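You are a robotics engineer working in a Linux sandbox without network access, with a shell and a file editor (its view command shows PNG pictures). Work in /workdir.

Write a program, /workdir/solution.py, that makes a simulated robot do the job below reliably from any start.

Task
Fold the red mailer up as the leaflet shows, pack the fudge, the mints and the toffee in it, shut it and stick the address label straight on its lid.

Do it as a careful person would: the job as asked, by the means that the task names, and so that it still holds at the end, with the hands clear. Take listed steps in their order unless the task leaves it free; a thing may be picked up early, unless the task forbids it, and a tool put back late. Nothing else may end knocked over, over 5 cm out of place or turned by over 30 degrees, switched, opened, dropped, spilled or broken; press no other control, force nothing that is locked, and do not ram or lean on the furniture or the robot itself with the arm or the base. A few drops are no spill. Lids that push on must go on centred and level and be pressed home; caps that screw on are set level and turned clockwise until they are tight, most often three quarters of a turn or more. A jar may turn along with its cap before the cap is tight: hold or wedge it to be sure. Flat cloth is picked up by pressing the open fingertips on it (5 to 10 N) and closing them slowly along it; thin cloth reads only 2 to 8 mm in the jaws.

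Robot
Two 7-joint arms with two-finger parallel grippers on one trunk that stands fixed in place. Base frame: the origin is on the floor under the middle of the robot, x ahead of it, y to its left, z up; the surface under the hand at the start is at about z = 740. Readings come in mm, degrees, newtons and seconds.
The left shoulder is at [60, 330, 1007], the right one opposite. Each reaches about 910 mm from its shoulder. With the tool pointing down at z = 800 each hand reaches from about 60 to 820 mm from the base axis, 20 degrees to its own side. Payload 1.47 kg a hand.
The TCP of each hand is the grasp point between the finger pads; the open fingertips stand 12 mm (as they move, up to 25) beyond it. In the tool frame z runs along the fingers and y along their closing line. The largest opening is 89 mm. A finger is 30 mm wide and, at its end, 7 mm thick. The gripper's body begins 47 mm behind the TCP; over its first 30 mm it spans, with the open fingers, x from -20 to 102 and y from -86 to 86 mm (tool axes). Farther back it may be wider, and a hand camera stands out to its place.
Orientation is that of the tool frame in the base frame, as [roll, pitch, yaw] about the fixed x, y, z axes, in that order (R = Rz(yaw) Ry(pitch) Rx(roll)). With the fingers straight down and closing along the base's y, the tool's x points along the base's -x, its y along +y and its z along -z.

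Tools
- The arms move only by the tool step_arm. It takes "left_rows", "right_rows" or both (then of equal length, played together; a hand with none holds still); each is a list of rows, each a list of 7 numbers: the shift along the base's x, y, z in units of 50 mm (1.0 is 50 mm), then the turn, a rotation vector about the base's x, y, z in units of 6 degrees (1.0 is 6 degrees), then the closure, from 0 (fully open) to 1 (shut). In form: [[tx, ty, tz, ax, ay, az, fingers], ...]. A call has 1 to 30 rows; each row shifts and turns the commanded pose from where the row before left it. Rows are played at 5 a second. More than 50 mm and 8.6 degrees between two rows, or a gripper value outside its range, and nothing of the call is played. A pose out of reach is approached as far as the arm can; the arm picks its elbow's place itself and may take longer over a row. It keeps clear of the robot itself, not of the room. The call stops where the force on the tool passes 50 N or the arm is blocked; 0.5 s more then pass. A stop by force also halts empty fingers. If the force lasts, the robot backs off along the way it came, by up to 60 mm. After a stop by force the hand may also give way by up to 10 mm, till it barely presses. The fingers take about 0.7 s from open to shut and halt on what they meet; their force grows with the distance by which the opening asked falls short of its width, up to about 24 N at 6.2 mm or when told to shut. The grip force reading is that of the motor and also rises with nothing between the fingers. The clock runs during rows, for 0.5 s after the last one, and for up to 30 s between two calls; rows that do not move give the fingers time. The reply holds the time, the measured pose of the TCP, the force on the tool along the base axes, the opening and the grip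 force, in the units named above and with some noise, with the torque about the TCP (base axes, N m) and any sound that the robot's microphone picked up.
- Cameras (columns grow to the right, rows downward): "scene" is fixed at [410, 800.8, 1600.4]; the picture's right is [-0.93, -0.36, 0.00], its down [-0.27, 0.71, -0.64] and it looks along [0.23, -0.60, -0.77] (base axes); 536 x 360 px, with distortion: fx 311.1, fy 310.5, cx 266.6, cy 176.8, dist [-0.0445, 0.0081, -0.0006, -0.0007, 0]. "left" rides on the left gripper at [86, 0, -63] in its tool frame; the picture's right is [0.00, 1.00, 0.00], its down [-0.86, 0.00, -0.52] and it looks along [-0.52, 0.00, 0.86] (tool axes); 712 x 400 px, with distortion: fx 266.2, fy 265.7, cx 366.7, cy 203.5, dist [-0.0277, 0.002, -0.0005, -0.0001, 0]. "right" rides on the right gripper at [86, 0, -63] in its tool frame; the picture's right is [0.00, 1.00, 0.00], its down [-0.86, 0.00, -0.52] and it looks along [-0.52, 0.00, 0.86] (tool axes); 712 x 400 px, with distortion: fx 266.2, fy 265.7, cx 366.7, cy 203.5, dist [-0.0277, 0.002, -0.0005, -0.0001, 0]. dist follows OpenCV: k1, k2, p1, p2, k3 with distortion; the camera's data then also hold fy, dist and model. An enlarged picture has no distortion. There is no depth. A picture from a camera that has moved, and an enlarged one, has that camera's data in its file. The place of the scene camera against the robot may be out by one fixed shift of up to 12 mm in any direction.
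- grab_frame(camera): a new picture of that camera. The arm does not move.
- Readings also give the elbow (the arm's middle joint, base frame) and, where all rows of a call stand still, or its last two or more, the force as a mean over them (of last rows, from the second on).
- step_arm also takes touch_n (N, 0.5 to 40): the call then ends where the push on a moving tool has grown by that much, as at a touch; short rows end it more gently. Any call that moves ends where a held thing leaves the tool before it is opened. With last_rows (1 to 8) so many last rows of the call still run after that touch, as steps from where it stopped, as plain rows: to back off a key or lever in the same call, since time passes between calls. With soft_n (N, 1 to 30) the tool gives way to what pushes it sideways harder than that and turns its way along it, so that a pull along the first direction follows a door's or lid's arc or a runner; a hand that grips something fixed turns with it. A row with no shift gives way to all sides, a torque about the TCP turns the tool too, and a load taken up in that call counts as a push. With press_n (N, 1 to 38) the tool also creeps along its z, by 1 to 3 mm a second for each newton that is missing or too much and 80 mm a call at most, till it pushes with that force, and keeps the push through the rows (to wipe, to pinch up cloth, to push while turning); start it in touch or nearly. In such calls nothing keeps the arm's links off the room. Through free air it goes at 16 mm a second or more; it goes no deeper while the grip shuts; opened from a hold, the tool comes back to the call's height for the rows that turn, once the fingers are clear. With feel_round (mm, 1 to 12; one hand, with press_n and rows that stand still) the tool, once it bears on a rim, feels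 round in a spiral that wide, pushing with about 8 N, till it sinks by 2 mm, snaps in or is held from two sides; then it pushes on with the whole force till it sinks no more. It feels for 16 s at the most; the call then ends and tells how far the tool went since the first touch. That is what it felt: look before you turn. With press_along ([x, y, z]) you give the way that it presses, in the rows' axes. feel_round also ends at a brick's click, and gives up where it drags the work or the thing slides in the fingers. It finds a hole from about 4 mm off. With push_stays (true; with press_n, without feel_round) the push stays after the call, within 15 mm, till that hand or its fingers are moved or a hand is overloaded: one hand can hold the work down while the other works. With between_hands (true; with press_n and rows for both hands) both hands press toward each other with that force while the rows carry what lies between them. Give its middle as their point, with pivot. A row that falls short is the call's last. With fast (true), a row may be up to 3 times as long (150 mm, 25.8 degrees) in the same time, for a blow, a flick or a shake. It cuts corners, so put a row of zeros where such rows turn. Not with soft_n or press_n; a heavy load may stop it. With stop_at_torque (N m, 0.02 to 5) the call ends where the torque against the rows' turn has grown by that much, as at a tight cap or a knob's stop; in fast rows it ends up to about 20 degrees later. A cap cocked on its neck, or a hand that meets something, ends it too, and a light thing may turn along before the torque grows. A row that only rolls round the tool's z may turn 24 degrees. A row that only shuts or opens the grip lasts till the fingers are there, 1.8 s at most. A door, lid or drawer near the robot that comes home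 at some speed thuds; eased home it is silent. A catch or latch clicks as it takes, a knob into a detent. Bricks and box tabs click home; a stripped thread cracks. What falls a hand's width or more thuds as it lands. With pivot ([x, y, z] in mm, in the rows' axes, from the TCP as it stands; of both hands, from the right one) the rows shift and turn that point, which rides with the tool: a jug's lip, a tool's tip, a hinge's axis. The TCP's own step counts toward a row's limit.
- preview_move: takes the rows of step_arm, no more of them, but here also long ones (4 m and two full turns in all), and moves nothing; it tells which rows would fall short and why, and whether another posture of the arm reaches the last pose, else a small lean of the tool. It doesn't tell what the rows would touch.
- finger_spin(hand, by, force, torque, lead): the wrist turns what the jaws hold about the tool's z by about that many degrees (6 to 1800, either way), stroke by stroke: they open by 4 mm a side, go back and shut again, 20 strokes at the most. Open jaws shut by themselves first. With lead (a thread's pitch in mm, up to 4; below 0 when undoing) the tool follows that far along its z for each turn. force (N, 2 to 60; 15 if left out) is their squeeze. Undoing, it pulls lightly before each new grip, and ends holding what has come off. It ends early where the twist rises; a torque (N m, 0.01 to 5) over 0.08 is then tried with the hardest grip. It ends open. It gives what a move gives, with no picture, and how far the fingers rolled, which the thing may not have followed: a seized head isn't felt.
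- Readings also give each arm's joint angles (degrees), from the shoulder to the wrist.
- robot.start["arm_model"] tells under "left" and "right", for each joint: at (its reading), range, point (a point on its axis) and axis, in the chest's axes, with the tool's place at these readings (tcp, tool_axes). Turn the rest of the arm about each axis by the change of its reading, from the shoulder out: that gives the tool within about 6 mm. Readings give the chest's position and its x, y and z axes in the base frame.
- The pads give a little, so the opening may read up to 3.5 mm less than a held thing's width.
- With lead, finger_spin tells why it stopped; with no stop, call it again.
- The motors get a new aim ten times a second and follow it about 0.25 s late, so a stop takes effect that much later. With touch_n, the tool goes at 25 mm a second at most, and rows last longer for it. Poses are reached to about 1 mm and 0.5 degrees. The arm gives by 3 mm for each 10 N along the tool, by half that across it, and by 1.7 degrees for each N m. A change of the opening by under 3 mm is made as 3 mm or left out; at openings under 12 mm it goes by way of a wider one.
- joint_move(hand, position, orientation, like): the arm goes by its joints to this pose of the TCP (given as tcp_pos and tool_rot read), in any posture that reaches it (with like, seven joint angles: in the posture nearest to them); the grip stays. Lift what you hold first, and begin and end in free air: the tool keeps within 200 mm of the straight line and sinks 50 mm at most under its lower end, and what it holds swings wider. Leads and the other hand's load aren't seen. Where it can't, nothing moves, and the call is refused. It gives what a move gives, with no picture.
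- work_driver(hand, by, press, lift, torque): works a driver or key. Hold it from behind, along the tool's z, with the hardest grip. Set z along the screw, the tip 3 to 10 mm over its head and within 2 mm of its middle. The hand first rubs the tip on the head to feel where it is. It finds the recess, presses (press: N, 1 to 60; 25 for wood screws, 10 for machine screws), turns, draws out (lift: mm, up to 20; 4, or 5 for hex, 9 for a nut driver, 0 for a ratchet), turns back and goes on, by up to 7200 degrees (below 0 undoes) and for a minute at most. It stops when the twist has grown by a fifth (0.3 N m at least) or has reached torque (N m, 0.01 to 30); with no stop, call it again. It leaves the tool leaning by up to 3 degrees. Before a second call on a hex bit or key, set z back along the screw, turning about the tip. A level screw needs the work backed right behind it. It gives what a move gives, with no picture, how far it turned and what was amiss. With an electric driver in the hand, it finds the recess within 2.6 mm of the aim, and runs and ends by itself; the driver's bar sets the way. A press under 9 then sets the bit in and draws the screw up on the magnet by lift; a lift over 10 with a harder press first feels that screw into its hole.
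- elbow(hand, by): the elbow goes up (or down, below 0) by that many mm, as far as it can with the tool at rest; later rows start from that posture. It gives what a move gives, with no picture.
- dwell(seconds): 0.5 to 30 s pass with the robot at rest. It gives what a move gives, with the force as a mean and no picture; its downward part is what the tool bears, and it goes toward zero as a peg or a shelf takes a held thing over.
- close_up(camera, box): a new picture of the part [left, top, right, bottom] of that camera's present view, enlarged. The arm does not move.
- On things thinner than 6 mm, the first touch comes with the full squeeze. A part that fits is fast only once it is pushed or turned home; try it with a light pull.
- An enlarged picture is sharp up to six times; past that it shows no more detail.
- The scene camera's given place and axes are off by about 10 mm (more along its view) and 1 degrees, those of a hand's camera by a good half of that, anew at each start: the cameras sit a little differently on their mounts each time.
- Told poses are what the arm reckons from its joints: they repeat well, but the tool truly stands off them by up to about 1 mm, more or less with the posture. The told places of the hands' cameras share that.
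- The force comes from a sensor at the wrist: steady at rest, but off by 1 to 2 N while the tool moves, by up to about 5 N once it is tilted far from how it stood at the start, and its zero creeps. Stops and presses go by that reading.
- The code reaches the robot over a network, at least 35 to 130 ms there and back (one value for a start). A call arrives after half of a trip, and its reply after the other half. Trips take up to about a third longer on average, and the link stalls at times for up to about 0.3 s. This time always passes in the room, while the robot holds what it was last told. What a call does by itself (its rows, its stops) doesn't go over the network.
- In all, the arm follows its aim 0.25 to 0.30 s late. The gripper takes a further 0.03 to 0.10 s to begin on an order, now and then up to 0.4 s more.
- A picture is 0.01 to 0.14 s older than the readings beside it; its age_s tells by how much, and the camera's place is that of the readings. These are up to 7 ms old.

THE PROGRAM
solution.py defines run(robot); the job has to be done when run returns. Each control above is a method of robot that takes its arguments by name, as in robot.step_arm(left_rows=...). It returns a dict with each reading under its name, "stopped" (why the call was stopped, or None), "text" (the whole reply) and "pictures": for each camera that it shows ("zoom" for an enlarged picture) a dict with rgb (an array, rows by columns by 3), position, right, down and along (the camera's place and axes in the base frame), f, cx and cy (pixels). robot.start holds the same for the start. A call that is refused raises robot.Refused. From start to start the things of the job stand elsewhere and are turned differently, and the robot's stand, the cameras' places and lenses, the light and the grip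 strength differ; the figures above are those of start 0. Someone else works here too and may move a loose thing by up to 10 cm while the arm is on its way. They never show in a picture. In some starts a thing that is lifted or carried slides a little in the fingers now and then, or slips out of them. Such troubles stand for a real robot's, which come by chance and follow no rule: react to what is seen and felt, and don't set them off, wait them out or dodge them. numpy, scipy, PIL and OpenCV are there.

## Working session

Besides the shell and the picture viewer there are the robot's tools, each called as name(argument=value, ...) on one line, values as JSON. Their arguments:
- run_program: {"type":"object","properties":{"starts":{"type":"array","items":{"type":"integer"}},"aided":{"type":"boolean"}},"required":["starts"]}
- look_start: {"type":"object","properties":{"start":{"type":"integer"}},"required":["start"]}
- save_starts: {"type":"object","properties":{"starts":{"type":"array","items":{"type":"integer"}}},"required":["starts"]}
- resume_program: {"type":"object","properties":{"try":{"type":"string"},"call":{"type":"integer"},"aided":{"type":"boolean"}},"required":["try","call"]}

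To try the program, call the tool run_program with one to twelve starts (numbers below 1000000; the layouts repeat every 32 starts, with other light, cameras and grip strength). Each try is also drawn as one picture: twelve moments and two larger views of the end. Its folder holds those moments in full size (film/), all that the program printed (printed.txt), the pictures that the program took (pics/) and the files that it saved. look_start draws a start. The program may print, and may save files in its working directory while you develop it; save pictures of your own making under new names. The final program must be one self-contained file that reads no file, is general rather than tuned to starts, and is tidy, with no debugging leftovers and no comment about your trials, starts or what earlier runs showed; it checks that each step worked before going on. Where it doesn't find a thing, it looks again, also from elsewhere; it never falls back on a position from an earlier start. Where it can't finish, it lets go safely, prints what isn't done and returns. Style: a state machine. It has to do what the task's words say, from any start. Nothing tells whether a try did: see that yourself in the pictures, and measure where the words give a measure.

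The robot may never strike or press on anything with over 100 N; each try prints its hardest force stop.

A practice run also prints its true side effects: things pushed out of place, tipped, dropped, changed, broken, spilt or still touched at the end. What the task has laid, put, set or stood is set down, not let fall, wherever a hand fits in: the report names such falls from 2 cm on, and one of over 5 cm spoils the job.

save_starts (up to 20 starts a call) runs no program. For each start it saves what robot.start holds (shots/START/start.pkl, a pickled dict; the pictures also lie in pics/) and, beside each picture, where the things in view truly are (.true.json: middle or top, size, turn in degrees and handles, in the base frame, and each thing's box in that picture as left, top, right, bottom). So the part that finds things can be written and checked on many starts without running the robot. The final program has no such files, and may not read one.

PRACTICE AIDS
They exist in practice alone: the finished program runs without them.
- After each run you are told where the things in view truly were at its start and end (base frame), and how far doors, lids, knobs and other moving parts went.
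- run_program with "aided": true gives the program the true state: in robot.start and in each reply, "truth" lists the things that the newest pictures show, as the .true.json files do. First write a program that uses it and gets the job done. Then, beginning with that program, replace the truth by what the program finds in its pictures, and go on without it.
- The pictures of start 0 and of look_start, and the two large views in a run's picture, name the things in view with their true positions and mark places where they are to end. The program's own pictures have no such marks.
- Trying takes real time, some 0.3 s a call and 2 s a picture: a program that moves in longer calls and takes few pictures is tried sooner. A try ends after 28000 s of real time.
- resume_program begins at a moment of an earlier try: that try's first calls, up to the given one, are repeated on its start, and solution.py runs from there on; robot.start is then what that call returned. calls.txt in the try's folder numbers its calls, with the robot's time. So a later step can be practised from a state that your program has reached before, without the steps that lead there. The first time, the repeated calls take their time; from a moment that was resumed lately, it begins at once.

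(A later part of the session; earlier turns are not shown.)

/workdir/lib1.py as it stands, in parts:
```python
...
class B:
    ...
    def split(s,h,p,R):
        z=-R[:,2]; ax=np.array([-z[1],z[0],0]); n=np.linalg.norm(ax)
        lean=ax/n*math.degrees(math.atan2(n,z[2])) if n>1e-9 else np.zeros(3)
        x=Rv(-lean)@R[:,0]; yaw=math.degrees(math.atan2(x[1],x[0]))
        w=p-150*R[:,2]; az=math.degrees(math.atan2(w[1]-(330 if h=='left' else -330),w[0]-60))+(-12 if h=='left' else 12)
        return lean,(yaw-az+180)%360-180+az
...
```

View /workdir/runs/073_start173/film.png

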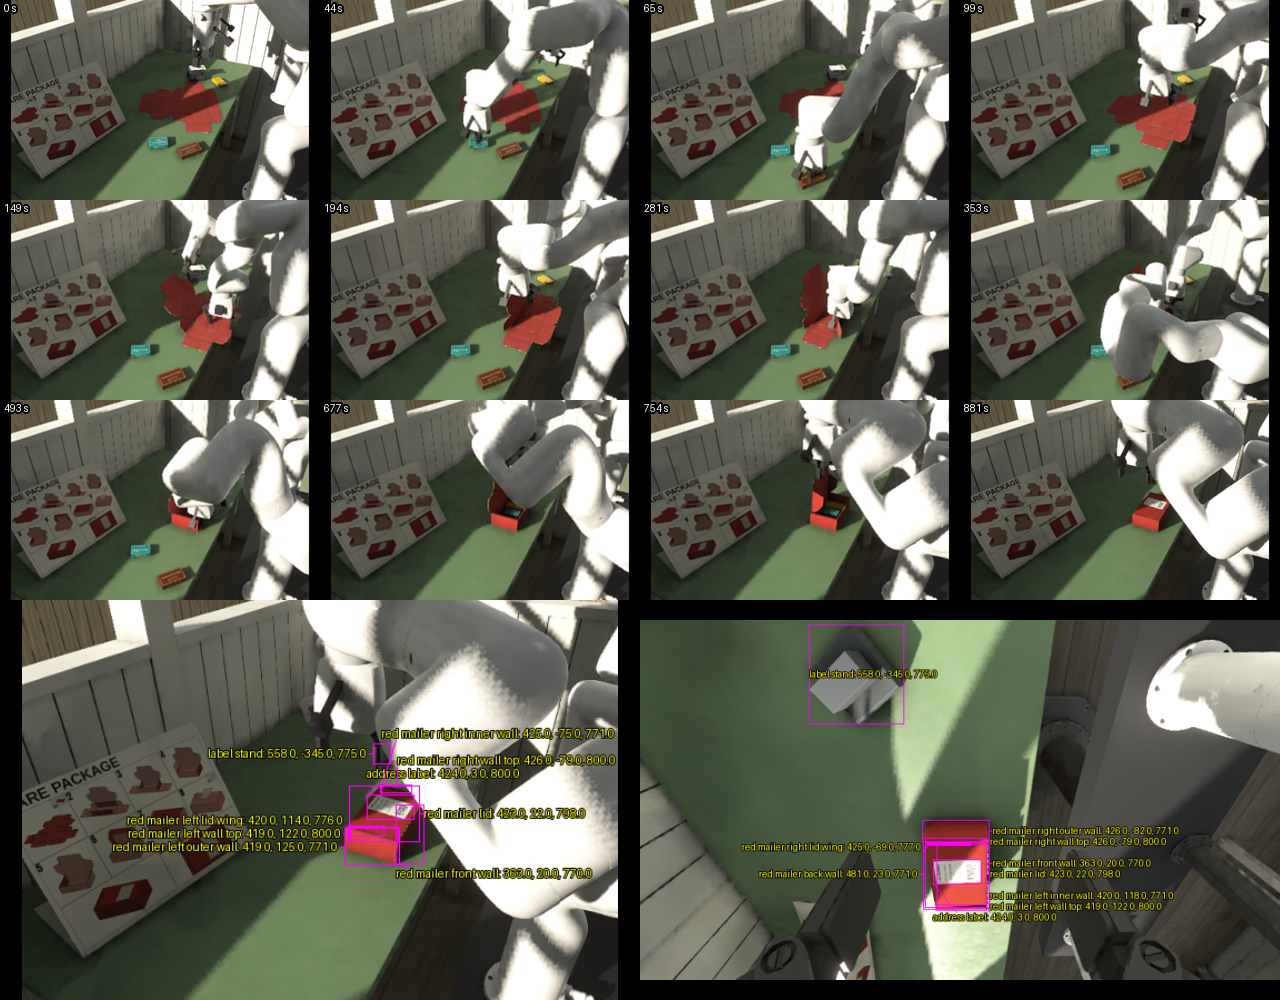

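```bash
cd /workdir; ls runs/073_start173 runs/073_start173/film; ls runs/073_start173/pics | grep png | tr '\n' ' '; echo; ls runs/073_start174/pics | grep png | tail -16 | tr '\n' ' '; cat m.py; tail -5 runs/073_start173/calls.txt
```

```text
runs/073_start173:
calls.txt
film
film.png
pics
printed.txt
solution.py

runs/073_start173/film:
00_0s.png
01_44s.png
02_65s.png
03_99s.png
04_149s.png
05_194s.png
06_281s.png
07_353s.png
08_493s.png
09_677s.png
10_754s.png
11_881s.png
000_left.png 000_right.png 000_scene.png 002_left.png 003_right.png 006_left.png 007_right.png 009_left.png 010_right.png 013_right.png 024_right.png 027_left.png 038_left.png 041_left.png 052_left.png 055_left.png 056_right.png 066_left.png 067_right.png 077_left.png 078_right.png 090_left.png 091_right.png 111_left.png 112_right.png 130_left.png 131_right.png 152_left.png 153_right.png 160_right.png 182_left.png 183_right.png 209_left.png 210_right.png 238_left.png 243_left.png 244_right.png 270_right.png 274_left.png 275_right.png 280_left.png 290_left.png 295_left.png 296_right.png 300_right.png 311_right.png 320_left.png 321_right.png 325_left.png 336_left.png 340_left.png 341_right.png 357_left.png 358_right.png 375_left.png 376_right.png 392_left.png 393_right.png 413_left.png 414_right.png 416_right.png 424_right.png 426_left.png 446_left.png 447_right.png 
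373_right.png 389_left.png 390_right.png 406_left.png 407_right.png 427_left.png 428_right.png 432_right.png 438_right.png 442_left.png 443_right.png 447_right.png 453_right.png 455_left.png 475_left.png 476_right.png import sys,glob
from PIL import Image,ImageDraw
# m.py RUNprefix cols scale names...
run=glob.glob(f'runs/{sys.argv[1]}*')[0]; cols=int(sys.argv[2]); sc=float(sys.argv[3])
fs=[sorted(glob.glob(f'{run}/pics/{n}*.png') or glob.glob(f'{run}/{n}*'))[0] for n in sys.argv[4:]]
ims=[Image.open(f).convert('RGB') for f in fs]
w=int(max(i.width for i in ims)*sc);h=int(max(i.height for i in ims)*sc)
W=Image.new('RGB',(w*cols,h*((len(ims)+cols-1)//cols)))
for k,(f,i) in enumerate(zip(fs,ims)):
    i=i.resize((int(i.width*sc),int(i.height*sc)),Image.LANCZOS); ImageDraw.Draw(i).text((3,3),f.split('/')[-1],fill=(255,255,0)); W.paste(i,((k%cols)*w,(k//cols)*h))
W.save('pics/m.png'); print(len(fs),W.size)
392 868.2 s step_arm
393 872.2 s step_arm
394 872.2 s grab_frame
395 872.3 s grab_frame
396 881.2 s step_arm
```

```bash
cd /workdir && cat > ends.py <<'E'
"""ends.py RUNprefix : crops of the packed and the finished mailer of each start"""
import sys,glob,json,re,numpy as np
from PIL import Image,ImageDraw
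runs=sorted(glob.glob(f'runs/{sys.argv[1]}*'))
def crop(f,W=250,H=200):
    i=Image.open(f).convert('RGB'); cx,cy=367,235
    c=i.crop((cx-100,cy-95,cx+100,cy+105)).resize((W,W),Image.LANCZOS); ImageDraw.Draw(c).text((3,3),f.split('/')[1][4:]+' '+f.split('/')[-1][:-4],fill=(255,255,0)); return c
tiles=[]
for r in runs:
    fs=sorted(glob.glob(r+'/pics/*_left.png')+glob.glob(r+'/pics/*_right.png'))
    n=[int(f.split('/')[-1][:3]) for f in fs]
    pairs=[(fs[k],fs[k+1]) for k in range(len(fs)-1) if n[k+1]==n[k]+1 and 'left' in fs[k] and 'right' in fs[k+1]]
    k=-5 if len(sys.argv)<3 else int(sys.argv[2])
    tiles.append([crop(pairs[k][0]),crop(pairs[-1][1])])
cols=5;S=250
rows=(len(tiles)+cols-1)//cols
Wd=Image.new('RGB',(S*cols,2*S*rows))
for k,(a,b) in enumerate(tiles):
    Wd.paste(a,((k%cols)*S,(k//cols)*2*S)); Wd.paste(b,((k%cols)*S,(k//cols)*2*S+S))
Wd.save('pics/m.png')
E
python3 ends.py 073
```

```text
(no output)
```

View /workdir/pics/m.png

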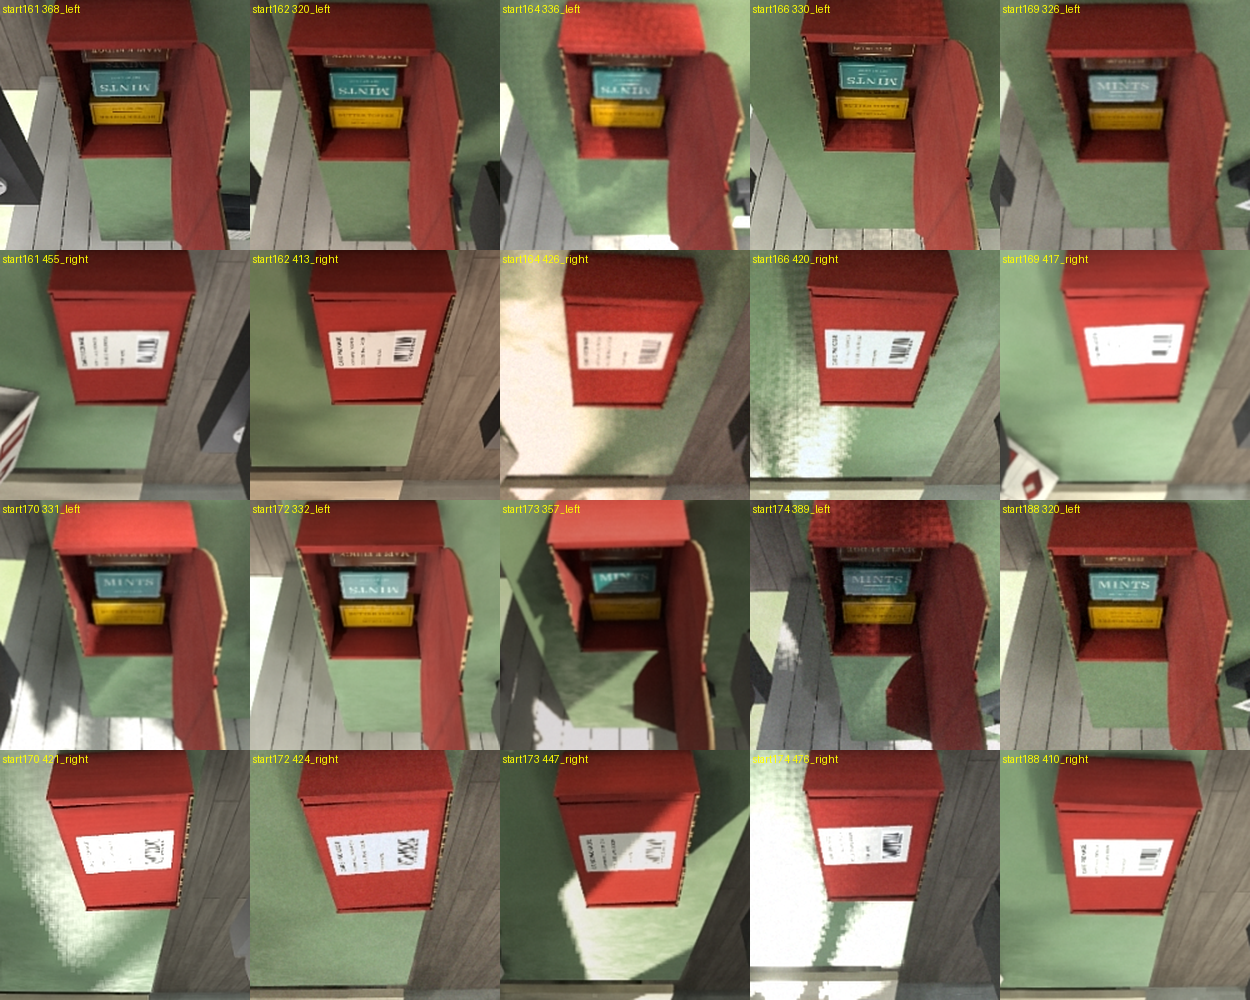

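```bash
cd /workdir && python3 m.py 073_start174 2 0.9 432_right 438_right 447_right 453_right; sed -n '378,404p' runs/073_start174/calls.txt | tr '\n' ';'; sed -n '/^def fit_label/,/^def /p;/^def find_label/,/^def /p' src/d_sight.py
```

```text
4 (1280, 720)
378 846.1 s step_arm;379 851.1 s joint_move;380 853.9 s step_arm;381 854.0 s grab_frame;382 858.7 s step_arm;383 863.5 s step_arm;384 866.0 s step_arm;385 869.0 s step_arm;386 870.0 s step_arm;387 870.0 s grab_frame;388 874.3 s step_arm;389 885.0 s step_arm;390 885.1 s grab_frame;391 885.2 s grab_frame;392 886.9 s step_arm;393 892.1 s joint_move;394 894.9 s step_arm;395 895.0 s grab_frame;396 899.6 s step_arm;397 904.4 s step_arm;398 907.0 s step_arm;399 910.0 s step_arm;400 910.8 s step_arm;401 910.8 s grab_frame;402 912.3 s step_arm;403 912.4 s grab_frame;404 916.0 s step_arm;def fit_label(views, guess):
    """The label near the guess, with its v pointing away from the robot; None if it isn't there."""
    match = Match(views, label_faces, "white", against=("table", "dark", "red"))
    match.weights = [cv2.morphologyEx(weight, cv2.MORPH_CLOSE, np.ones((5, 5))) for weight in match.weights]
    state = max(({**guess, "yaw": guess["yaw"] + yaw} for yaw in range(0, 180, 20)), key=match)
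    state = match.climb(state, {"x": 8, "y": 8, "yaw": 8}, 2)
    state, met, _ = fit_edges(views, label_faces, state, {"x": 8, "y": 8, "yaw": 8, "z": 2}, "white", WHITENESS,
                              (5, 3, 3))
    state["yaw"] = wrap(state["yaw"] + 90, 180) - 90
    return state if met > 0.35 and match.share(state) > 0.5 else None


def find_label(views, where):
def find_label(views, where):
    """The label, which lies on a dark stand."""
    white = agreed(from_above(views, ["white"], LABEL_HEIGHT))
    dark = agreed(from_above(views, ["dark"], 20)) * where
    score = (cv2.blur(white, (15, 15)) - cv2.blur(white, (41, 41))) * np.minimum(0.15, cv2.blur(dark, (31, 31)))
    x, y = GRID.reshape(-1, 2)[(score * where).argmax()]
    return fit_label(views, {"x": x, "y": y, "z": LABEL_HEIGHT, "yaw": -90})


def find_easel(views, blank, where):
```

View /workdir/pics/m.png

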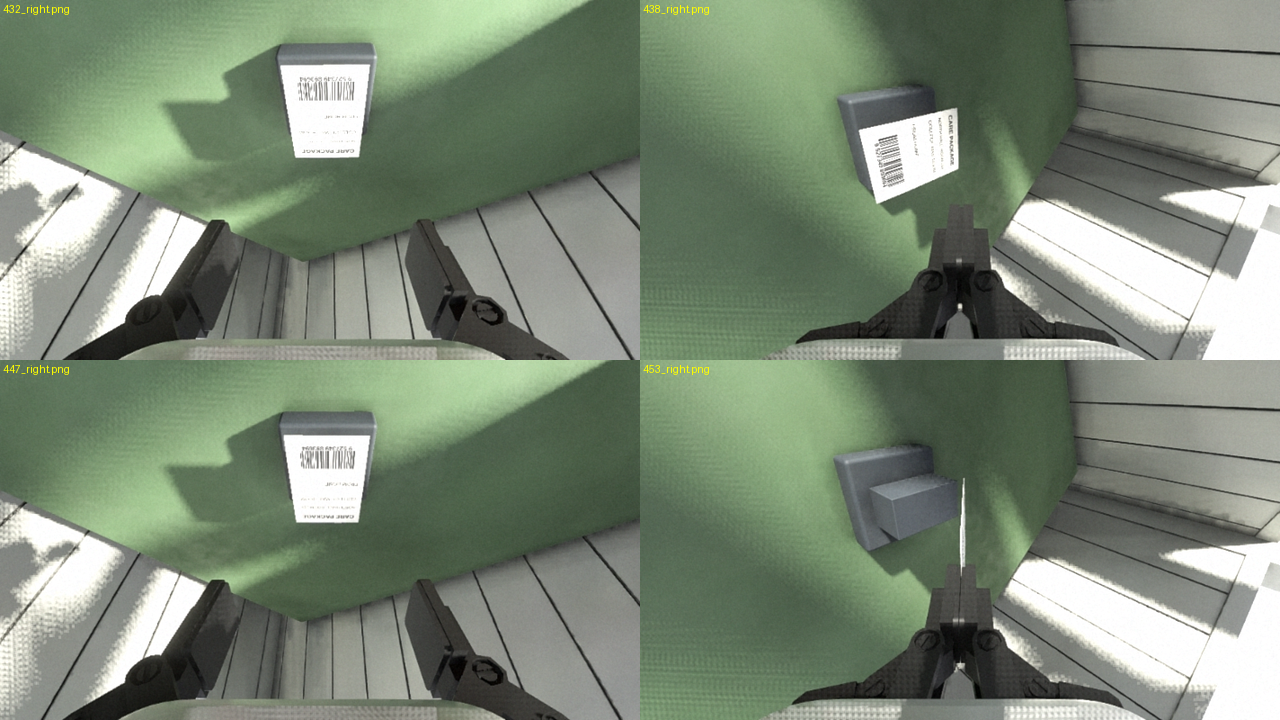

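run_program(starts=[192,195,199,207,208,209,210,212,213,215,219,223])

```text
start 192: the program ran to its end; ended at 829 s after 358 calls; force stops 0; side effects: none; picture: runs/074_start192/film.png
truly, at the start (base frame, mm): red mailer middle [525.0, 89.0, 741.0], turned -85.0 degrees; fudge middle [572.0, 452.0, 749.0], turned 178.0 degrees; red mailer inside top [529.0, 90.0, 743.0], turned -85.0 degrees; mints middle [502.0, 538.0, 749.0], turned -22.0 degrees; toffee middle [504.0, -200.0, 749.0], turned -159.0 degrees; address label middle [749.0, -229.0, 810.0], turned -56.0 degrees; red mailer right inner wall middle [543.0, -106.0, 741.0], turned to 0.0 degrees (shut 90.0, open 0.0); label stand middle [757.0, -224.0, 775.0], turned -56.0 degrees; red mailer right wall top middle [540.0, -75.0, 741.0], turned to 0.0 degrees (shut 90.0, open 0.0); red mailer right back ear middle [623.0, -28.0, 741.0], turned to 0.0 degrees (shut 90.0, open 0.0); red mailer right outer wall middle [537.0, -43.0, 741.0], turned to -0.0 degrees (shut 90.0, open 0.0); red mailer right lid wing middle [710.0, -7.0, 741.0], turned to 0.0 degrees (shut 90.0, open 0.0); red mailer right front ear middle [450.0, -44.0, 741.0], turned to -0.0 degrees (shut 90.0, open 0.0); red mailer left front ear middle [426.0, 207.0, 741.0], turned to -0.0 degrees (shut 90.0, open 0.0); red mailer left inner wall middle [506.0, 285.0, 741.0], turned to 0.0 degrees (shut 90.0, open 0.0); red mailer left wall top middle [509.0, 253.0, 741.0], turned to 0.0 degrees (shut 90.0, open 0.0)
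truly, at the end (base frame, mm): address label middle [453.0, -16.0, 799.0], turned -92.0 degrees; red mailer left wall top middle [452.0, 102.0, 800.0], turned to 90.1 degrees (shut 90.0, open 0.0); red mailer right wall top middle [447.0, -99.0, 799.0], turned to 91.8 degrees (shut 90.0, open 0.0); red mailer left outer wall middle [452.0, 105.0, 771.0], turned to 89.5 degrees (shut 90.0, open 0.0); red mailer right outer wall middle [447.0, -102.0, 771.0], turned to 89.5 degrees (shut 90.0, open 0.0); red mailer left lid wing middle [452.0, 93.0, 776.0], turned to 90.1 degrees (shut 90.0, open 0.0); red mailer right lid wing middle [448.0, -90.0, 776.0], turned to 90.3 degrees (shut 90.0, open 0.0); red mailer left inner wall middle [452.0, 98.0, 771.0], turned to 89.2 degrees (shut 90.0, open 0.0); red mailer right inner wall middle [447.0, -95.0, 771.0], turned to 87.5 degrees (shut 90.0, open 0.0); red mailer lid middle [450.0, 1.0, 797.0], turned to 91.5 degrees (shut 90.0, open 0.0); red mailer front wall middle [390.0, 3.0, 770.0], turned to 89.4 degrees (shut 90.0, open 0.0); red mailer back wall middle [508.0, 0.0, 771.0], turned to 90.8 degrees (shut 90.0, open 0.0)
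truly, parts that move: red mailer right inner wall turns from 90 (shut) to 0 (open) degrees: 0 at the start, 0 to 108.3 on the way, 87.5 at the end; red mailer right wall top turns from 90 (shut) to 0 (open) degrees: 0 at the start, 0 to 96.8 on the way, 91.8 at the end; red mailer right back ear turns from 90 (shut) to 0 (open) degrees: 0 at the start, -50.1 to 169.6 on the way, 89.5 at the end; red mailer right outer wall turns from 90 (shut) to 0 (open) degrees: -0 at the start, -0 to 90.5 on the way, 89.5 at the end; red mailer right lid wing turns from 90 (shut) to 0 (open) degrees: 0 at the start, 0 to 172 on the way, 90.3 at the end; red mailer right front ear turns from 90 (shut) to 0 (open) degrees: -0 at the start, -75.7 to 172 on the way, 89.5 at the end; red mailer left front ear turns from 90 (shut) to 0 (open) degrees: -0 at the start, -75.7 to 172 on the way, 89.5 at the end; red mailer left inner wall turns from 90 (shut) to 0 (open) degrees: 0 at the start, 0 to 107.2 on the way, 89.2 at the end
The mailer is packed, shut and labelled.

start 195: the program ran to its end; ended at 1518 s after 670 calls; force stops 0; side effects: care label is still touched; picture: runs/074_start195/film.png
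truly, at the start (base frame, mm): red mailer middle [542.0, 93.0, 741.0], turned -84.0 degrees; fudge middle [764.0, 316.0, 749.0], turned 36.0 degrees; red mailer inside top [546.0, 93.0, 743.0], turned -84.0 degrees; mints middle [511.0, 415.0, 749.0], turned 114.0 degrees; toffee middle [857.0, -85.0, 749.0], turned -29.0 degrees; address label middle [682.0, -317.0, 810.0], turned -108.0 degrees; red mailer left inner wall middle [522.0, 289.0, 741.0], turned to 0.0 degrees (shut 90.0, open 0.0); red mailer left front ear middle [443.0, 210.0, 741.0], turned to -0.0 degrees (shut 90.0, open 0.0); red mailer left wall top middle [525.0, 257.0, 741.0], turned to 0.0 degrees (shut 90.0, open 0.0); red mailer left outer wall middle [528.0, 225.0, 741.0], turned to -0.0 degrees (shut 90.0, open 0.0); red mailer left back ear middle [615.0, 227.0, 741.0], turned to 0.0 degrees (shut 90.0, open 0.0); red mailer right front ear middle [468.0, -41.0, 741.0], turned to -0.0 degrees (shut 90.0, open 0.0); red mailer right inner wall middle [561.0, -103.0, 741.0], turned to 0.0 degrees (shut 90.0, open 0.0); red mailer right wall top middle [558.0, -71.0, 741.0], turned to 0.0 degrees (shut 90.0, open 0.0); red mailer front wall middle [454.0, 84.0, 741.0], turned to 0.0 degrees (shut 90.0, open 0.0); red mailer right outer wall middle [555.0, -39.0, 741.0], turned to -0.0 degrees (shut 90.0, open 0.0)
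truly, at the end (base frame, mm): address label middle [444.0, -279.0, 1032.0], turned 90.0 degrees; red mailer left wall top middle [511.0, 136.0, 800.0], turned to 86.9 degrees (shut 90.0, open 0.0); red mailer left outer wall middle [510.0, 139.0, 771.0], turned to 89.5 degrees (shut 90.0, open 0.0); red mailer left lid wing middle [511.0, 128.0, 776.0], turned to 89.8 degrees (shut 90.0, open 0.0); red mailer left inner wall middle [511.0, 132.0, 771.0], turned to 92.4 degrees (shut 90.0, open 0.0); red mailer right wall top middle [516.0, -64.0, 799.0], turned to 91.9 degrees (shut 90.0, open 0.0); red mailer lid middle [514.0, 36.0, 797.0], turned to 91.5 degrees (shut 90.0, open 0.0); red mailer right outer wall middle [516.0, -68.0, 771.0], turned to 89.5 degrees (shut 90.0, open 0.0); red mailer right inner wall middle [516.0, -61.0, 771.0], turned to 87.4 degrees (shut 90.0, open 0.0); red mailer front wall middle [454.0, 34.0, 770.0], turned to 89.3 degrees (shut 90.0, open 0.0); red mailer back wall middle [572.0, 37.0, 771.0], turned to 90.8 degrees (shut 90.0, open 0.0); label stand middle [690.0, -320.0, 775.0], turned -108.0 degrees
truly, parts that move: red mailer left inner wall turns from 90 (shut) to 0 (open) degrees: 0 at the start, 0 to 108.3 on the way, 92.4 at the end; red mailer left front ear turns from 90 (shut) to 0 (open) degrees: -0 at the start, -74.4 to 172 on the way, 89.5 at the end; red mailer left wall top turns from 90 (shut) to 0 (open) degrees: 0 at the start, -0.5 to 87.6 on the way, 86.9 at the end; red mailer left outer wall turns from 90 (shut) to 0 (open) degrees: -0 at the start, -0.1 to 90.5 on the way, 89.5 at the end; red mailer left back ear turns from 90 (shut) to 0 (open) degrees: 0 at the start, -43.6 to 167.5 on the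 way, 89.5 at the end; red mailer right front ear turns from 90 (shut) to 0 (open) degrees: -0 at the start, -74.4 to 172 on the way, 89.5 at the end; red mailer right inner wall turns from 90 (shut) to 0 (open) degrees: 0 at the start, 0 to 98.5 on the way, 87.4 at the end; red mailer right wall top turns from 90 (shut) to 0 (open) degrees: 0 at the start, 0 to 94.8 on the way, 91.9 at the end
stick_label: a thing isn't to be found
stick_label: a thing isn't to be found
stick_label: a thing isn't to be found
stick_label: a thing isn't to be found
stick_label: a thing isn't to be found
stick_label: a thing isn't to be found
stick_label: a thing isn't to be found
stick_label: a thing isn't to be found
stick_label: a thing isn't to be found
stick_label: a thing isn't to be found
stick_label: a thing isn't to be found
Not done: stick on the label

start 199: the program ran to its end; ended at 927 s after 417 calls; force stops 0; side effects: none; picture: runs/074_start199/film.png
truly, at the start (base frame, mm): red mailer middle [635.0, -140.0, 741.0], turned 26.0 degrees; fudge middle [434.0, 257.0, 749.0], turned 39.0 degrees; red mailer inside top [633.0, -137.0, 743.0], turned 26.0 degrees; mints middle [633.0, 243.0, 749.0], turned 46.0 degrees; toffee middle [441.0, -362.0, 749.0], turned -107.0 degrees; address label middle [586.0, -366.0, 810.0], turned -121.0 degrees; label stand middle [593.0, -371.0, 775.0], turned -121.0 degrees; red mailer left front ear middle [559.0, -273.0, 741.0], turned to -0.0 degrees (shut 90.0, open 0.0); red mailer tuck flap middle [523.0, 91.0, 741.0], turned to -0.0 degrees (shut 90.0, open 0.0); red mailer left inner wall middle [458.0, -226.0, 741.0], turned to 0.0 degrees (shut 90.0, open 0.0); red mailer left wall top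 middle [486.0, -212.0, 741.0], turned to 0.0 degrees (shut 90.0, open 0.0); red mailer left outer wall middle [515.0, -198.0, 741.0], turned to -0.0 degrees (shut 90.0, open 0.0); red mailer lid middle [559.0, 17.0, 741.0], turned to -0.0 degrees (shut 90.0, open 0.0); red mailer left lid wing middle [456.0, -32.0, 741.0], turned to 0.0 degrees (shut 90.0, open 0.0); red mailer front wall middle [673.0, -219.0, 741.0], turned to 0.0 degrees (shut 90.0, open 0.0); red mailer right lid wing middle [660.0, 67.0, 741.0], turned to 0.0 degrees (shut 90.0, open 0.0)
truly, at the end (base frame, mm): address label middle [394.0, -22.0, 799.0], turned -93.0 degrees; red mailer left wall top middle [398.0, 103.0, 800.0], turned to 89.2 degrees (shut 90.0, open 0.0); red mailer right wall top middle [388.0, -97.0, 800.0], turned to 89.8 degrees (shut 90.0, open 0.0); red mailer left outer wall middle [398.0, 106.0, 771.0], turned to 89.5 degrees (shut 90.0, open 0.0); red mailer left lid wing middle [398.0, 95.0, 776.0], turned to 89.8 degrees (shut 90.0, open 0.0); red mailer left inner wall middle [397.0, 99.0, 771.0], turned to 90.1 degrees (shut 90.0, open 0.0); red mailer right outer wall middle [388.0, -100.0, 771.0], turned to 89.5 degrees (shut 90.0, open 0.0); red mailer right lid wing middle [389.0, -89.0, 776.0], turned to 90.0 degrees (shut 90.0, open 0.0); red mailer right inner wall middle [388.0, -93.0, 771.0], turned to 89.5 degrees (shut 90.0, open 0.0); label stand middle [593.0, -371.0, 775.0], turned -121.0 degrees; red mailer lid middle [394.0, 3.0, 797.0], turned to 91.5 degrees (shut 90.0, open 0.0); red mailer front wall middle [334.0, 6.0, 770.0], turned to 89.3 degrees (shut 90.0, open 0.0); red mailer back wall middle [451.0, 0.0, 771.0], turned to 90.8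 degrees (shut 90.0, open 0.0)
truly, parts that move: red mailer left front ear turns from 90 (shut) to 0 (open) degrees: -0 at the start, -74.1 to 172 on the way, 89.5 at the end; red mailer tuck flap turns from 90 (shut) to 0 (open) degrees: -0 at the start, -1.3 to 99.2 on the way, 88 at the end; red mailer left inner wall turns from 90 (shut) to 0 (open) degrees: 0 at the start, 0 to 110.8 on the way, 90.1 at the end; red mailer left wall top turns from 90 (shut) to 0 (open) degrees: 0 at the start, -0.5 to 94.2 on the way, 89.2 at the end; red mailer left outer wall turns from 90 (shut) to 0 (open) degrees: -0 at the start, -0.1 to 90.5 on the way, 89.5 at the end; red mailer lid turns from 90 (shut) to 0 (open) degrees: -0 at the start, -0.4 to 91.5 on the way, 91.5 at the end; red mailer left lid wing turns from 90 (shut) to 0 (open) degrees: 0 at the start, 0 to 172 on the way, 89.8 at the end; red mailer front wall turns from 90 (shut) to 0 (open) degrees: 0 at the start, -4.9 to 160 on the way, 89.3 at the end
The mailer is packed, shut and labelled.

start 207: the program ran to its end; ended at 969 s after 436 calls; force stops 0; side effects: none; picture: runs/074_start207/film.png
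truly, at the start (base frame, mm): red mailer middle [526.0, 27.0, 741.0], turned 39.0 degrees; fudge middle [585.0, 421.0, 749.0], turned 143.0 degrees; red mailer inside top [524.0, 30.0, 743.0], turned 39.0 degrees; mints middle [421.0, 439.0, 749.0], turned 155.0 degrees; toffee middle [486.0, -304.0, 749.0], turned -34.0 degrees; address label middle [674.0, -188.0, 810.0], turned -84.0 degrees; red mailer right lid wing middle [502.0, 235.0, 741.0], turned to 0.0 degrees (shut 90.0, open 0.0); red mailer tuck flap middle [363.0, 226.0, 741.0], turned to -0.0 degrees (shut 90.0, open 0.0); red mailer lid middle [416.0, 162.0, 741.0], turned to -0.0 degrees (shut 90.0, open 0.0); red mailer left front ear middle [484.0, -120.0, 741.0], turned to -0.0 degrees (shut 90.0, open 0.0); red mailer left wall top middle [399.0, -78.0, 741.0], turned to 0.0 degrees (shut 90.0, open 0.0); red mailer left outer wall middle [424.0, -57.0, 741.0], turned to -0.0 degrees (shut 90.0, open 0.0); red mailer left inner wall middle [374.0, -98.0, 741.0], turned to 0.0 degrees (shut 90.0, open 0.0); red mailer right back ear middle [569.0, 174.0, 741.0], turned to 0.0 degrees (shut 90.0, open 0.0); red mailer back wall middle [470.0, 95.0, 741.0], turned to -0.0 degrees (shut 90.0, open 0.0); red mailer left back ear middle [374.0, 14.0, 741.0], turned to 0.0 degrees (shut 90.0, open 0.0)
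truly, at the end (base frame, mm): address label middle [420.0, -22.0, 799.0], turned -90.0 degrees; red mailer right wall top middle [418.0, -104.0, 800.0], turned to 88.2 degrees (shut 90.0, open 0.0); red mailer left wall top middle [417.0, 97.0, 800.0], turned to 89.2 degrees (shut 90.0, open 0.0); red mailer right outer wall middle [418.0, -107.0, 771.0], turned to 89.5 degrees (shut 90.0, open 0.0); red mailer right lid wing middle [418.0, -95.0, 776.0], turned to 90.1 degrees (shut 90.0, open 0.0); red mailer right inner wall middle [418.0, -100.0, 771.0], turned to 91.1 degrees (shut 90.0, open 0.0); red mailer left outer wall middle [417.0, 100.0, 771.0], turned to 89.5 degrees (shut 90.0, open 0.0); red mailer left lid wing middle [417.0, 89.0, 776.0], turned to 90.0 degrees (shut 90.0, open 0.0); red mailer left inner wall middle [417.0, 93.0, 771.0], turned to 90.1 degrees (shut 90.0, open 0.0); red mailer lid middle [418.0, -3.0, 797.0], turned to 91.5 degrees (shut 90.0, open 0.0); red mailer front wall middle [358.0, -4.0, 770.0], turned to 89.4 degrees (shut 90.0, open 0.0); red mailer back wall middle [476.0, -3.0, 771.0], turned to 90.8 degrees (shut 90.0, open 0.0); label stand middle [683.0, -187.0, 775.0], turned -84.0 degrees
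truly, parts that move: red mailer right lid wing turns from 90 (shut) to 0 (open) degrees: 0 at the start, 0 to 172 on the way, 90.1 at the end; red mailer tuck flap turns from 90 (shut) to 0 (open) degrees: -0 at the start, -0.6 to 98.6 on the way, 88 at the end; red mailer lid turns from 90 (shut) to 0 (open) degrees: -0 at the start, -0.8 to 91.5 on the way, 91.5 at the end; red mailer left front ear turns from 90 (shut) to 0 (open) degrees: -0 at the start, -75.6 to 172 on the way, 89.5 at the end; red mailer left wall top turns from 90 (shut) to 0 (open) degrees: 0 at the start, 0 to 95.7 on the way, 89.2 at the end; red mailer left outer wall turns from 90 (shut) to 0 (open) degrees: -0 at the start, -0 to 90.4 on the way, 89.5 at the end; red mailer left inner wall turns from 90 (shut) to 0 (open) degrees: 0 at the start, 0 to 109.7 on the way, 90.1 at the end; red mailer right back ear turns from 90 (shut) to 0 (open) degrees: 0 at the start, -50.4 to 171.1 on the way, 89.5 at the end
The mailer is packed, shut and labelled.

start 208: the program ran to its end; ended at 900 s after 395 calls; force stops 0; side effects: none; picture: runs/074_start208/film.png
truly, at the start (base frame, mm): red mailer middle [419.0, -148.0, 741.0], turned -72.0 degrees; fudge middle [394.0, 202.0, 749.0], turned -99.0 degrees; red mailer inside top [423.0, -147.0, 743.0], turned -72.0 degrees; mints middle [502.0, 236.0, 749.0], turned 74.0 degrees; toffee middle [326.0, -427.0, 749.0], turned 114.0 degrees; address label middle [422.0, -437.0, 810.0], turned -85.0 degrees; label stand middle [431.0, -436.0, 775.0], turned -85.0 degrees; red mailer right inner wall middle [479.0, -336.0, 741.0], turned to 0.0 degrees (shut 90.0, open 0.0); red mailer right wall top middle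 [469.0, -306.0, 741.0], turned to 0.0 degrees (shut 90.0, open 0.0); red mailer right outer wall middle [459.0, -275.0, 741.0], turned to -0.0 degrees (shut 90.0, open 0.0); red mailer right front ear middle [375.0, -295.0, 741.0], turned to -0.0 degrees (shut 90.0, open 0.0); red mailer left inner wall middle [359.0, 39.0, 741.0], turned to 0.0 degrees (shut 90.0, open 0.0); red mailer left wall top middle [369.0, 9.0, 741.0], turned to 0.0 degrees (shut 90.0, open 0.0); red mailer left outer wall middle [379.0, -22.0, 741.0], turned to -0.0 degrees (shut 90.0, open 0.0); red mailer left back ear middle [463.0, -2.0, 741.0], turned to 0.0 degrees (shut 90.0, open 0.0); red mailer right back ear middle [540.0, -242.0, 741.0], turned to 0.0 degrees (shut 90.0, open 0.0)
truly, at the end (base frame, mm): address label middle [431.0, -3.0, 799.0], turned -92.0 degrees; red mailer left wall top middle [434.0, 118.0, 800.0], turned to 88.7 degrees (shut 90.0, open 0.0); red mailer right wall top middle [428.0, -82.0, 800.0], turned to 89.3 degrees (shut 90.0, open 0.0); red mailer left outer wall middle [435.0, 122.0, 771.0], turned to 89.5 degrees (shut 90.0, open 0.0); red mailer left lid wing middle [435.0, 110.0, 776.0], turned to 90.1 degrees (shut 90.0, open 0.0); red mailer left inner wall middle [434.0, 115.0, 771.0], turned to 90.6 degrees (shut 90.0, open 0.0); label stand middle [431.0, -436.0, 775.0], turned -85.0 degrees; red mailer right outer wall middle [428.0, -85.0, 771.0], turned to 89.5 degrees (shut 90.0, open 0.0); red mailer right lid wing middle [428.0, -74.0, 776.0], turned to 90.1 degrees (shut 90.0, open 0.0); red mailer right inner wall middle [428.0, -78.0, 771.0], turned to 90.0 degrees (shut 90.0, open 0.0); red mailer lid middle [432.0, 18.0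, 797.0], turned to 91.5 degrees (shut 90.0, open 0.0); red mailer front wall middle [372.0, 20.0, 770.0], turned to 89.4 degrees (shut 90.0, open 0.0); red mailer back wall middle [490.0, 16.0, 771.0], turned to 90.8 degrees (shut 90.0, open 0.0); mailer leaflet middle [735.0, 240.0, 873.0], turned -80.0 degrees
truly, parts that move: red mailer right inner wall turns from 90 (shut) to 0 (open) degrees: 0 at the start, 0 to 106.6 on the way, 90 at the end; red mailer right wall top turns from 90 (shut) to 0 (open) degrees: 0 at the start, 0 to 95.5 on the way, 89.3 at the end; red mailer right outer wall turns from 90 (shut) to 0 (open) degrees: -0 at the start, -0 to 90.5 on the way, 89.5 at the end; red mailer right front ear turns from 90 (shut) to 0 (open) degrees: -0 at the start, -75.8 to 172 on the way, 89.5 at the end; red mailer left inner wall turns from 90 (shut) to 0 (open) degrees: 0 at the start, 0 to 110.3 on the way, 90.6 at the end; red mailer left wall top turns from 90 (shut) to 0 (open) degrees: 0 at the start, -0.5 to 90.1 on the way, 88.7 at the end; red mailer left outer wall turns from 90 (shut) to 0 (open) degrees: -0 at the start, -0.1 to 90.4 on the way, 89.5 at the end; red mailer left back ear turns from 90 (shut) to 0 (open) degrees: 0 at the start, -39.3 to 167.7 on the way, 89.5 at the end
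The mailer is packed, shut and labelled.

start 209: the program ran to its end; ended at 1814 s after 709 calls; force stops 0; side effects: none; picture: runs/074_start209/film.png
truly, at the start (base frame, mm): red mailer middle [414.0, 116.0, 741.0], turned -118.0 degrees; fudge middle [415.0, 533.0, 749.0], turned -53.0 degrees; red mailer inside top [418.0, 114.0, 743.0], turned -118.0 degrees; mints middle [584.0, 361.0, 749.0], turned -72.0 degrees; toffee middle [428.0, -277.0, 749.0], turned -135.0 degrees; address label middle [550.0, -248.0, 810.0], turned -80.0 degrees; red mailer right lid wing middle [517.0, -67.0, 741.0], turned to 0.0 degrees (shut 90.0, open 0.0); red mailer lid middle [569.0, 34.0, 741.0], turned to -0.0 degrees (shut 90.0, open 0.0); red mailer right back ear middle [432.0, -36.0, 741.0], turned to 0.0 degrees (shut 90.0, open 0.0); red mailer tuck flap middle [642.0, -4.0, 741.0], turned to -0.0 degrees (shut 90.0, open 0.0); red mailer left front ear middle [396.0, 268.0, 741.0], turned to -0.0 degrees (shut 90.0, open 0.0); label stand middle [559.0, -246.0, 775.0], turned -80.0 degrees; red mailer back wall middle [492.0, 75.0, 741.0], turned to -0.0 degrees (shut 90.0, open 0.0); red mailer left wall top middle [491.0, 261.0, 741.0], turned to 0.0 degrees (shut 90.0, open 0.0); red mailer left inner wall middle [506.0, 290.0, 741.0], turned to 0.0 degrees (shut 90.0, open 0.0); red mailer left outer wall middle [476.0, 233.0, 741.0], turned to -0.0 degrees (shut 90.0, open 0.0)
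truly, at the end (base frame, mm): red mailer middle [265.0, 123.0, 105.0], turned -68.0 degrees; address label middle [550.0, -248.0, 810.0], turned -80.0 degrees; label stand middle [559.0, -246.0, 775.0], turned -80.0 degrees
truly, parts that move: red mailer right lid wing turns from 90 (shut) to 0 (open) degrees: 0 at the start, 0 to 172 on the way, 90 at the end; red mailer lid turns from 90 (shut) to 0 (open) degrees: -0 at the start, -1.4 to 79.6 on the way, 79.6 at the end; red mailer right back ear turns from 90 (shut) to 0 (open) degrees: 0 at the start, -35.6 to 169.4 on the way, 89.5 at the end; red mailer tuck flap turns from 90 (shut) to 0 (open) degrees: -0 at the start, -1.3 to 100.5 on the way, 97.2 at the end; red mailer left front ear turns from 90 (shut) to 0 (open) degrees: -0 at the start, -76.5 to 172 on the way, 89.5 at the end; red mailer back wall turns from 90 (shut) to 0 (open) degrees: -0 at the start, -1 to 151.6 on the way, 89.2 at the end; red mailer left wall top turns from 90 (shut) to 0 (open) degrees: 0 at the start, 0 to 90.9 on the way, 89.1 at the end; red mailer left inner wall turns from 90 (shut) to 0 (open) degrees: 0 at the start, 0 to 101.2 on the way, 90.2 at the end
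check: the mailer isn't where it was
check: the mailer isn't where it was
check: the mailer isn't where it was
check: the mailer isn't where it was
check: the mailer isn't where it was
check: the mailer isn't where it was
check: the mailer isn't where it was
check: the mailer isn't where it was
check: the mailer isn't where it was
check: the mailer isn't where it was
check: the mailer isn't where it was
check: the mailer isn't where it was
check: the mailer isn't where it was
check: the mailer isn't where it was
check: the mailer isn't where it was
check: the mailer isn't where it was
Not done: shut the lid, stick on the label

start 210: the program ran to its end; ended at 866 s after 381 calls; force stops 0; side effects: none; picture: runs/074_start210/film.png
truly, at the start (base frame, mm): red mailer middle [520.0, 41.0, 741.0], turned -116.0 degrees; fudge middle [670.0, 250.0, 749.0], turned -27.0 degrees; red mailer inside top [523.0, 39.0, 743.0], turned -116.0 degrees; mints middle [476.0, 449.0, 749.0], turned 121.0 degrees; toffee middle [629.0, -434.0, 749.0], turned -47.0 degrees; address label middle [695.0, -230.0, 810.0], turned -74.0 degrees; red mailer right inner wall middle [435.0, -136.0, 741.0], turned to 0.0 degrees (shut 90.0, open 0.0); red mailer right wall top middle [448.0, -108.0, 741.0], turned to 0.0 degrees (shut 90.0, open 0.0); red mailer right outer wall middle [462.0, -78.0, 741.0], turned to -0.0 degrees (shut 90.0, open 0.0); red mailer right back ear middle [543.0, -110.0, 741.0], turned to 0.0 degrees (shut 90.0, open 0.0); red mailer right front ear middle [387.0, -35.0, 741.0], turned to -0.0 degrees (shut 90.0, open 0.0); red mailer left front ear middle [496.0, 192.0, 741.0], turned to -0.0 degrees (shut 90.0, open 0.0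); red mailer front wall middle [441.0, 79.0, 741.0], turned to 0.0 degrees (shut 90.0, open 0.0); red mailer right lid wing middle [629.0, -137.0, 741.0], turned to 0.0 degrees (shut 90.0, open 0.0); red mailer left outer wall middle [577.0, 161.0, 741.0], turned to -0.0 degrees (shut 90.0, open 0.0); red mailer left wall top middle [591.0, 190.0, 741.0], turned to 0.0 degrees (shut 90.0, open 0.0)
truly, at the end (base frame, mm): red mailer middle [459.0, -37.0, 741.0], turned -90.0 degrees; address label middle [462.0, -55.0, 799.0], turned -90.0 degrees; red mailer right wall top middle [459.0, -137.0, 800.0], turned to 89.4 degrees (shut 90.0, open 0.0); red mailer right outer wall middle [459.0, -140.0, 771.0], turned to 89.5 degrees (shut 90.0, open 0.0); red mailer right lid wing middle [460.0, -129.0, 776.0], turned to 90.1 degrees (shut 90.0, open 0.0); red mailer right inner wall middle [459.0, -133.0, 771.0], turned to 89.9 degrees (shut 90.0, open 0.0); red mailer left wall top middle [459.0, 63.0, 800.0], turned to 88.3 degrees (shut 90.0, open 0.0); red mailer lid middle [460.0, -37.0, 797.0], turned to 91.5 degrees (shut 90.0, open 0.0); red mailer left outer wall middle [459.0, 67.0, 771.0], turned to 89.5 degrees (shut 90.0, open 0.0); red mailer left lid wing middle [460.0, 55.0, 776.0], turned to 90.3 degrees (shut 90.0, open 0.0); red mailer left inner wall middle [459.0, 60.0, 771.0], turned to 90.9 degrees (shut 90.0, open 0.0); red mailer front wall middle [400.0, -37.0, 770.0], turned to 89.4 degrees (shut 90.0, open 0.0); red mailer tuck flap middle [403.0, -37.0, 769.0], turned to 88.0 degrees (shut 90.0, open 0.0); red mailer back wall middle [518.0, -37.0, 771.0], turned to 90.8 degrees (shut 90.0, open 0.0); label stand middle [704.0, -227.0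, 775.0], turned -74.0 degrees
truly, parts that move: red mailer right inner wall turns from 90 (shut) to 0 (open) degrees: 0 at the start, 0 to 109.7 on the way, 89.9 at the end; red mailer right wall top turns from 90 (shut) to 0 (open) degrees: 0 at the start, -0.5 to 96.7 on the way, 89.4 at the end; red mailer right outer wall turns from 90 (shut) to 0 (open) degrees: -0 at the start, -0 to 90.4 on the way, 89.5 at the end; red mailer right back ear turns from 90 (shut) to 0 (open) degrees: 0 at the start, -47.5 to 170.6 on the way, 89.5 at the end; red mailer right front ear turns from 90 (shut) to 0 (open) degrees: -0 at the start, -75.3 to 172 on the way, 89.5 at the end; red mailer left front ear turns from 90 (shut) to 0 (open) degrees: -0 at the start, -75.3 to 172 on the way, 89.5 at the end; red mailer front wall turns from 90 (shut) to 0 (open) degrees: 0 at the start, -4.9 to 160.4 on the way, 89.4 at the end; red mailer right lid wing turns from 90 (shut) to 0 (open) degrees: 0 at the start, 0 to 172 on the way, 90.1 at the end
pack: the fudge slipped out
The mailer is packed, shut and labelled.

start 212: the program ran to its end; ended at 857 s after 381 calls; force stops 0; side effects: none; picture: runs/074_start212/film.png
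truly, at the start (base frame, mm): red mailer middle [592.0, -49.0, 741.0], turned -114.0 degrees; fudge middle [477.0, 154.0, 749.0], turned 92.0 degrees; red mailer inside top [596.0, -50.0, 743.0], turned -114.0 degrees; mints middle [619.0, 256.0, 749.0], turned -172.0 degrees; toffee middle [567.0, -518.0, 749.0], turned 153.0 degrees; address label middle [779.0, -431.0, 810.0], turned -106.0 degrees; red mailer left front ear middle [565.0, 102.0, 741.0], turned to -0.0 degrees (shut 90.0, open 0.0); red mailer front wall middle [512.0, -13.0, 741.0], turned to 0.0 degrees (shut 90.0, open 0.0); red mailer left outer wall middle [647.0, 72.0, 741.0], turned to -0.0 degrees (shut 90.0, open 0.0); red mailer right inner wall middle [512.0, -228.0, 741.0], turned to 0.0 degrees (shut 90.0, open 0.0); red mailer left wall top middle [660.0, 102.0, 741.0], turned to 0.0 degrees (shut 90.0, open 0.0); red mailer right front ear middle [462.0, -128.0, 741.0], turned to -0.0 degrees (shut 90.0, open 0.0); red mailer right wall top middle [525.0, -199.0, 741.0], turned to 0.0 degrees (shut 90.0, open 0.0); red mailer left inner wall middle [673.0, 131.0, 741.0], turned to 0.0 degrees (shut 90.0, open 0.0); red mailer right outer wall middle [538.0, -169.0, 741.0], turned to -0.0 degrees (shut 90.0, open 0.0); red mailer right back ear middle [620.0, -199.0, 741.0], turned to 0.0 degrees (shut 90.0, open 0.0)
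truly, at the end (base frame, mm): address label middle [489.0, -23.0, 799.0], turned -89.0 degrees; red mailer right wall top middle [495.0, -103.0, 800.0], turned to 89.1 degrees (shut 90.0, open 0.0); red mailer left wall top middle [490.0, 98.0, 800.0], turned to 88.5 degrees (shut 90.0, open 0.0); red mailer right outer wall middle [495.0, -106.0, 771.0], turned to 89.5 degrees (shut 90.0, open 0.0); red mailer left outer wall middle [490.0, 101.0, 771.0], turned to 89.5 degrees (shut 90.0, open 0.0); red mailer right lid wing middle [495.0, -95.0, 776.0], turned to 89.7 degrees (shut 90.0, open 0.0); red mailer left lid wing middle [491.0, 89.0, 776.0], turned to 90.1 degrees (shut 90.0, open 0.0); red mailer right inner wall middle [495.0, -99.0, 771.0], turned to 90.2 degrees (shut 90.0, open 0.0); red mailer left inner wall middle [490.0, 94.0, 771.0], turned to 90.8 degrees (shut 90.0, open 0.0); red mailer lid middle [493.0, -2.0, 797.0], turned to 91.5 degrees (shut 90.0, open 0.0); red mailer front wall middle [433.0, -4.0, 770.0], turned to 89.3 degrees (shut 90.0, open 0.0); red mailer tuck flap middle [436.0, -4.0, 769.0], turned to 88.0 degrees (shut 90.0, open 0.0); red mailer back wall middle [551.0, -1.0, 771.0], turned to 90.8 degrees (shut 90.0, open 0.0)
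truly, parts that move: red mailer left front ear turns from 90 (shut) to 0 (open) degrees: -0 at the start, -72.2 to 172 on the way, 89.5 at the end; red mailer front wall turns from 90 (shut) to 0 (open) degrees: 0 at the start, -4.1 to 159.6 on the way, 89.3 at the end; red mailer left outer wall turns from 90 (shut) to 0 (open) degrees: -0 at the start, -0.2 to 90.4 on the way, 89.5 at the end; red mailer right inner wall turns from 90 (shut) to 0 (open) degrees: 0 at the start, 0 to 110.3 on the way, 90.2 at the end; red mailer left wall top turns from 90 (shut) to 0 (open) degrees: 0 at the start, -0.5 to 95 on the way, 88.5 at the end; red mailer right front ear turns from 90 (shut) to 0 (open) degrees: -0 at the start, -72.2 to 172 on the way, 89.5 at the end; red mailer right wall top turns from 90 (shut) to 0 (open) degrees: 0 at the start, 0 to 93 on the way, 89.1 at the end; red mailer left inner wall turns from 90 (shut) to 0 (open) degrees: 0 at the start, 0 to 110.4 on the way, 90.8 at the end
The mailer is packed, shut and labelled.

start 213: the program ran to its end; ended at 844 s after 377 calls; force stops 0; side effects: none; picture: runs/074_start213/film.png
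truly, at the start (base frame, mm): red mailer middle [527.0, 19.0, 741.0], turned -88.0 degrees; fudge middle [460.0, 326.0, 749.0], turned 175.0 degrees; red mailer inside top [531.0, 19.0, 743.0], turned -88.0 degrees; mints middle [617.0, 325.0, 749.0], turned 162.0 degrees; toffee middle [424.0, -323.0, 749.0], turned -165.0 degrees; address label middle [570.0, -351.0, 810.0], turned -73.0 degrees; red mailer left front ear middle [437.0, 143.0, 741.0], turned to -0.0 degrees (shut 90.0, open 0.0); red mailer left inner wall middle [522.0, 216.0, 741.0], turned to 0.0 degrees (shut 90.0, open 0.0); red mailer left wall top middle [522.0, 184.0, 741.0], turned to 0.0 degrees (shut 90.0, open 0.0); red mailer left outer wall middle [523.0, 151.0, 741.0], turned to -0.0 degrees (shut 90.0, open 0.0); red mailer right inner wall middle [532.0, -178.0, 741.0], turned to 0.0 degrees (shut 90.0, open 0.0); red mailer right front ear middle [444.0, -109.0, 741.0], turned to -0.0 degrees (shut 90.0, open 0.0); red mailer right wall top middle [531.0, -146.0, 741.0], turned to 0.0 degrees (shut 90.0, open 0.0); label stand middle [578.0, -348.0, 775.0], turned -73.0 degrees; red mailer right outer wall middle [530.0, -114.0, 741.0], turned to -0.0 degrees (shut 90.0, open 0.0); red mailer front wall middle [439.0, 17.0, 741.0], turned to 0.0 degrees (shut 90.0, open 0.0)
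truly, at the end (base frame, mm): address label middle [401.0, -24.0, 799.0], turned -93.0 degrees; red mailer left wall top middle [405.0, 101.0, 800.0], turned to 90.0 degrees (shut 90.0, open 0.0); red mailer right wall top middle [395.0, -99.0, 800.0], turned to 89.7 degrees (shut 90.0, open 0.0); red mailer left outer wall middle [405.0, 105.0, 771.0], turned to 89.5 degrees (shut 90.0, open 0.0); red mailer right outer wall middle [395.0, -102.0, 771.0], turned to 89.5 degrees (shut 90.0, open 0.0); red mailer left lid wing middle [405.0, 93.0, 776.0], turned to 90.2 degrees (shut 90.0, open 0.0); red mailer right lid wing middle [396.0, -91.0, 776.0], turned to 90.1 degrees (shut 90.0, open 0.0); red mailer left inner wall middle [405.0, 97.0, 771.0], turned to 89.3 degrees (shut 90.0, open 0.0); red mailer right inner wall middle [395.0, -95.0, 771.0], turned to 89.5 degrees (shut 90.0, open 0.0); label stand middle [578.0, -348.0, 775.0], turned -73.0 degrees; red mailer lid middle [401.0, 1.0, 797.0], turned to 91.5 degrees (shut 90.0, open 0.0); red mailer front wall middle [341.0, 4.0, 770.0], turned to 89.4 degrees (shut 90.0, open 0.0); red mailer back wall middle [458.0, -2.0, 771.0], turned to 90.8 degrees (shut 90.0, open 0.0)
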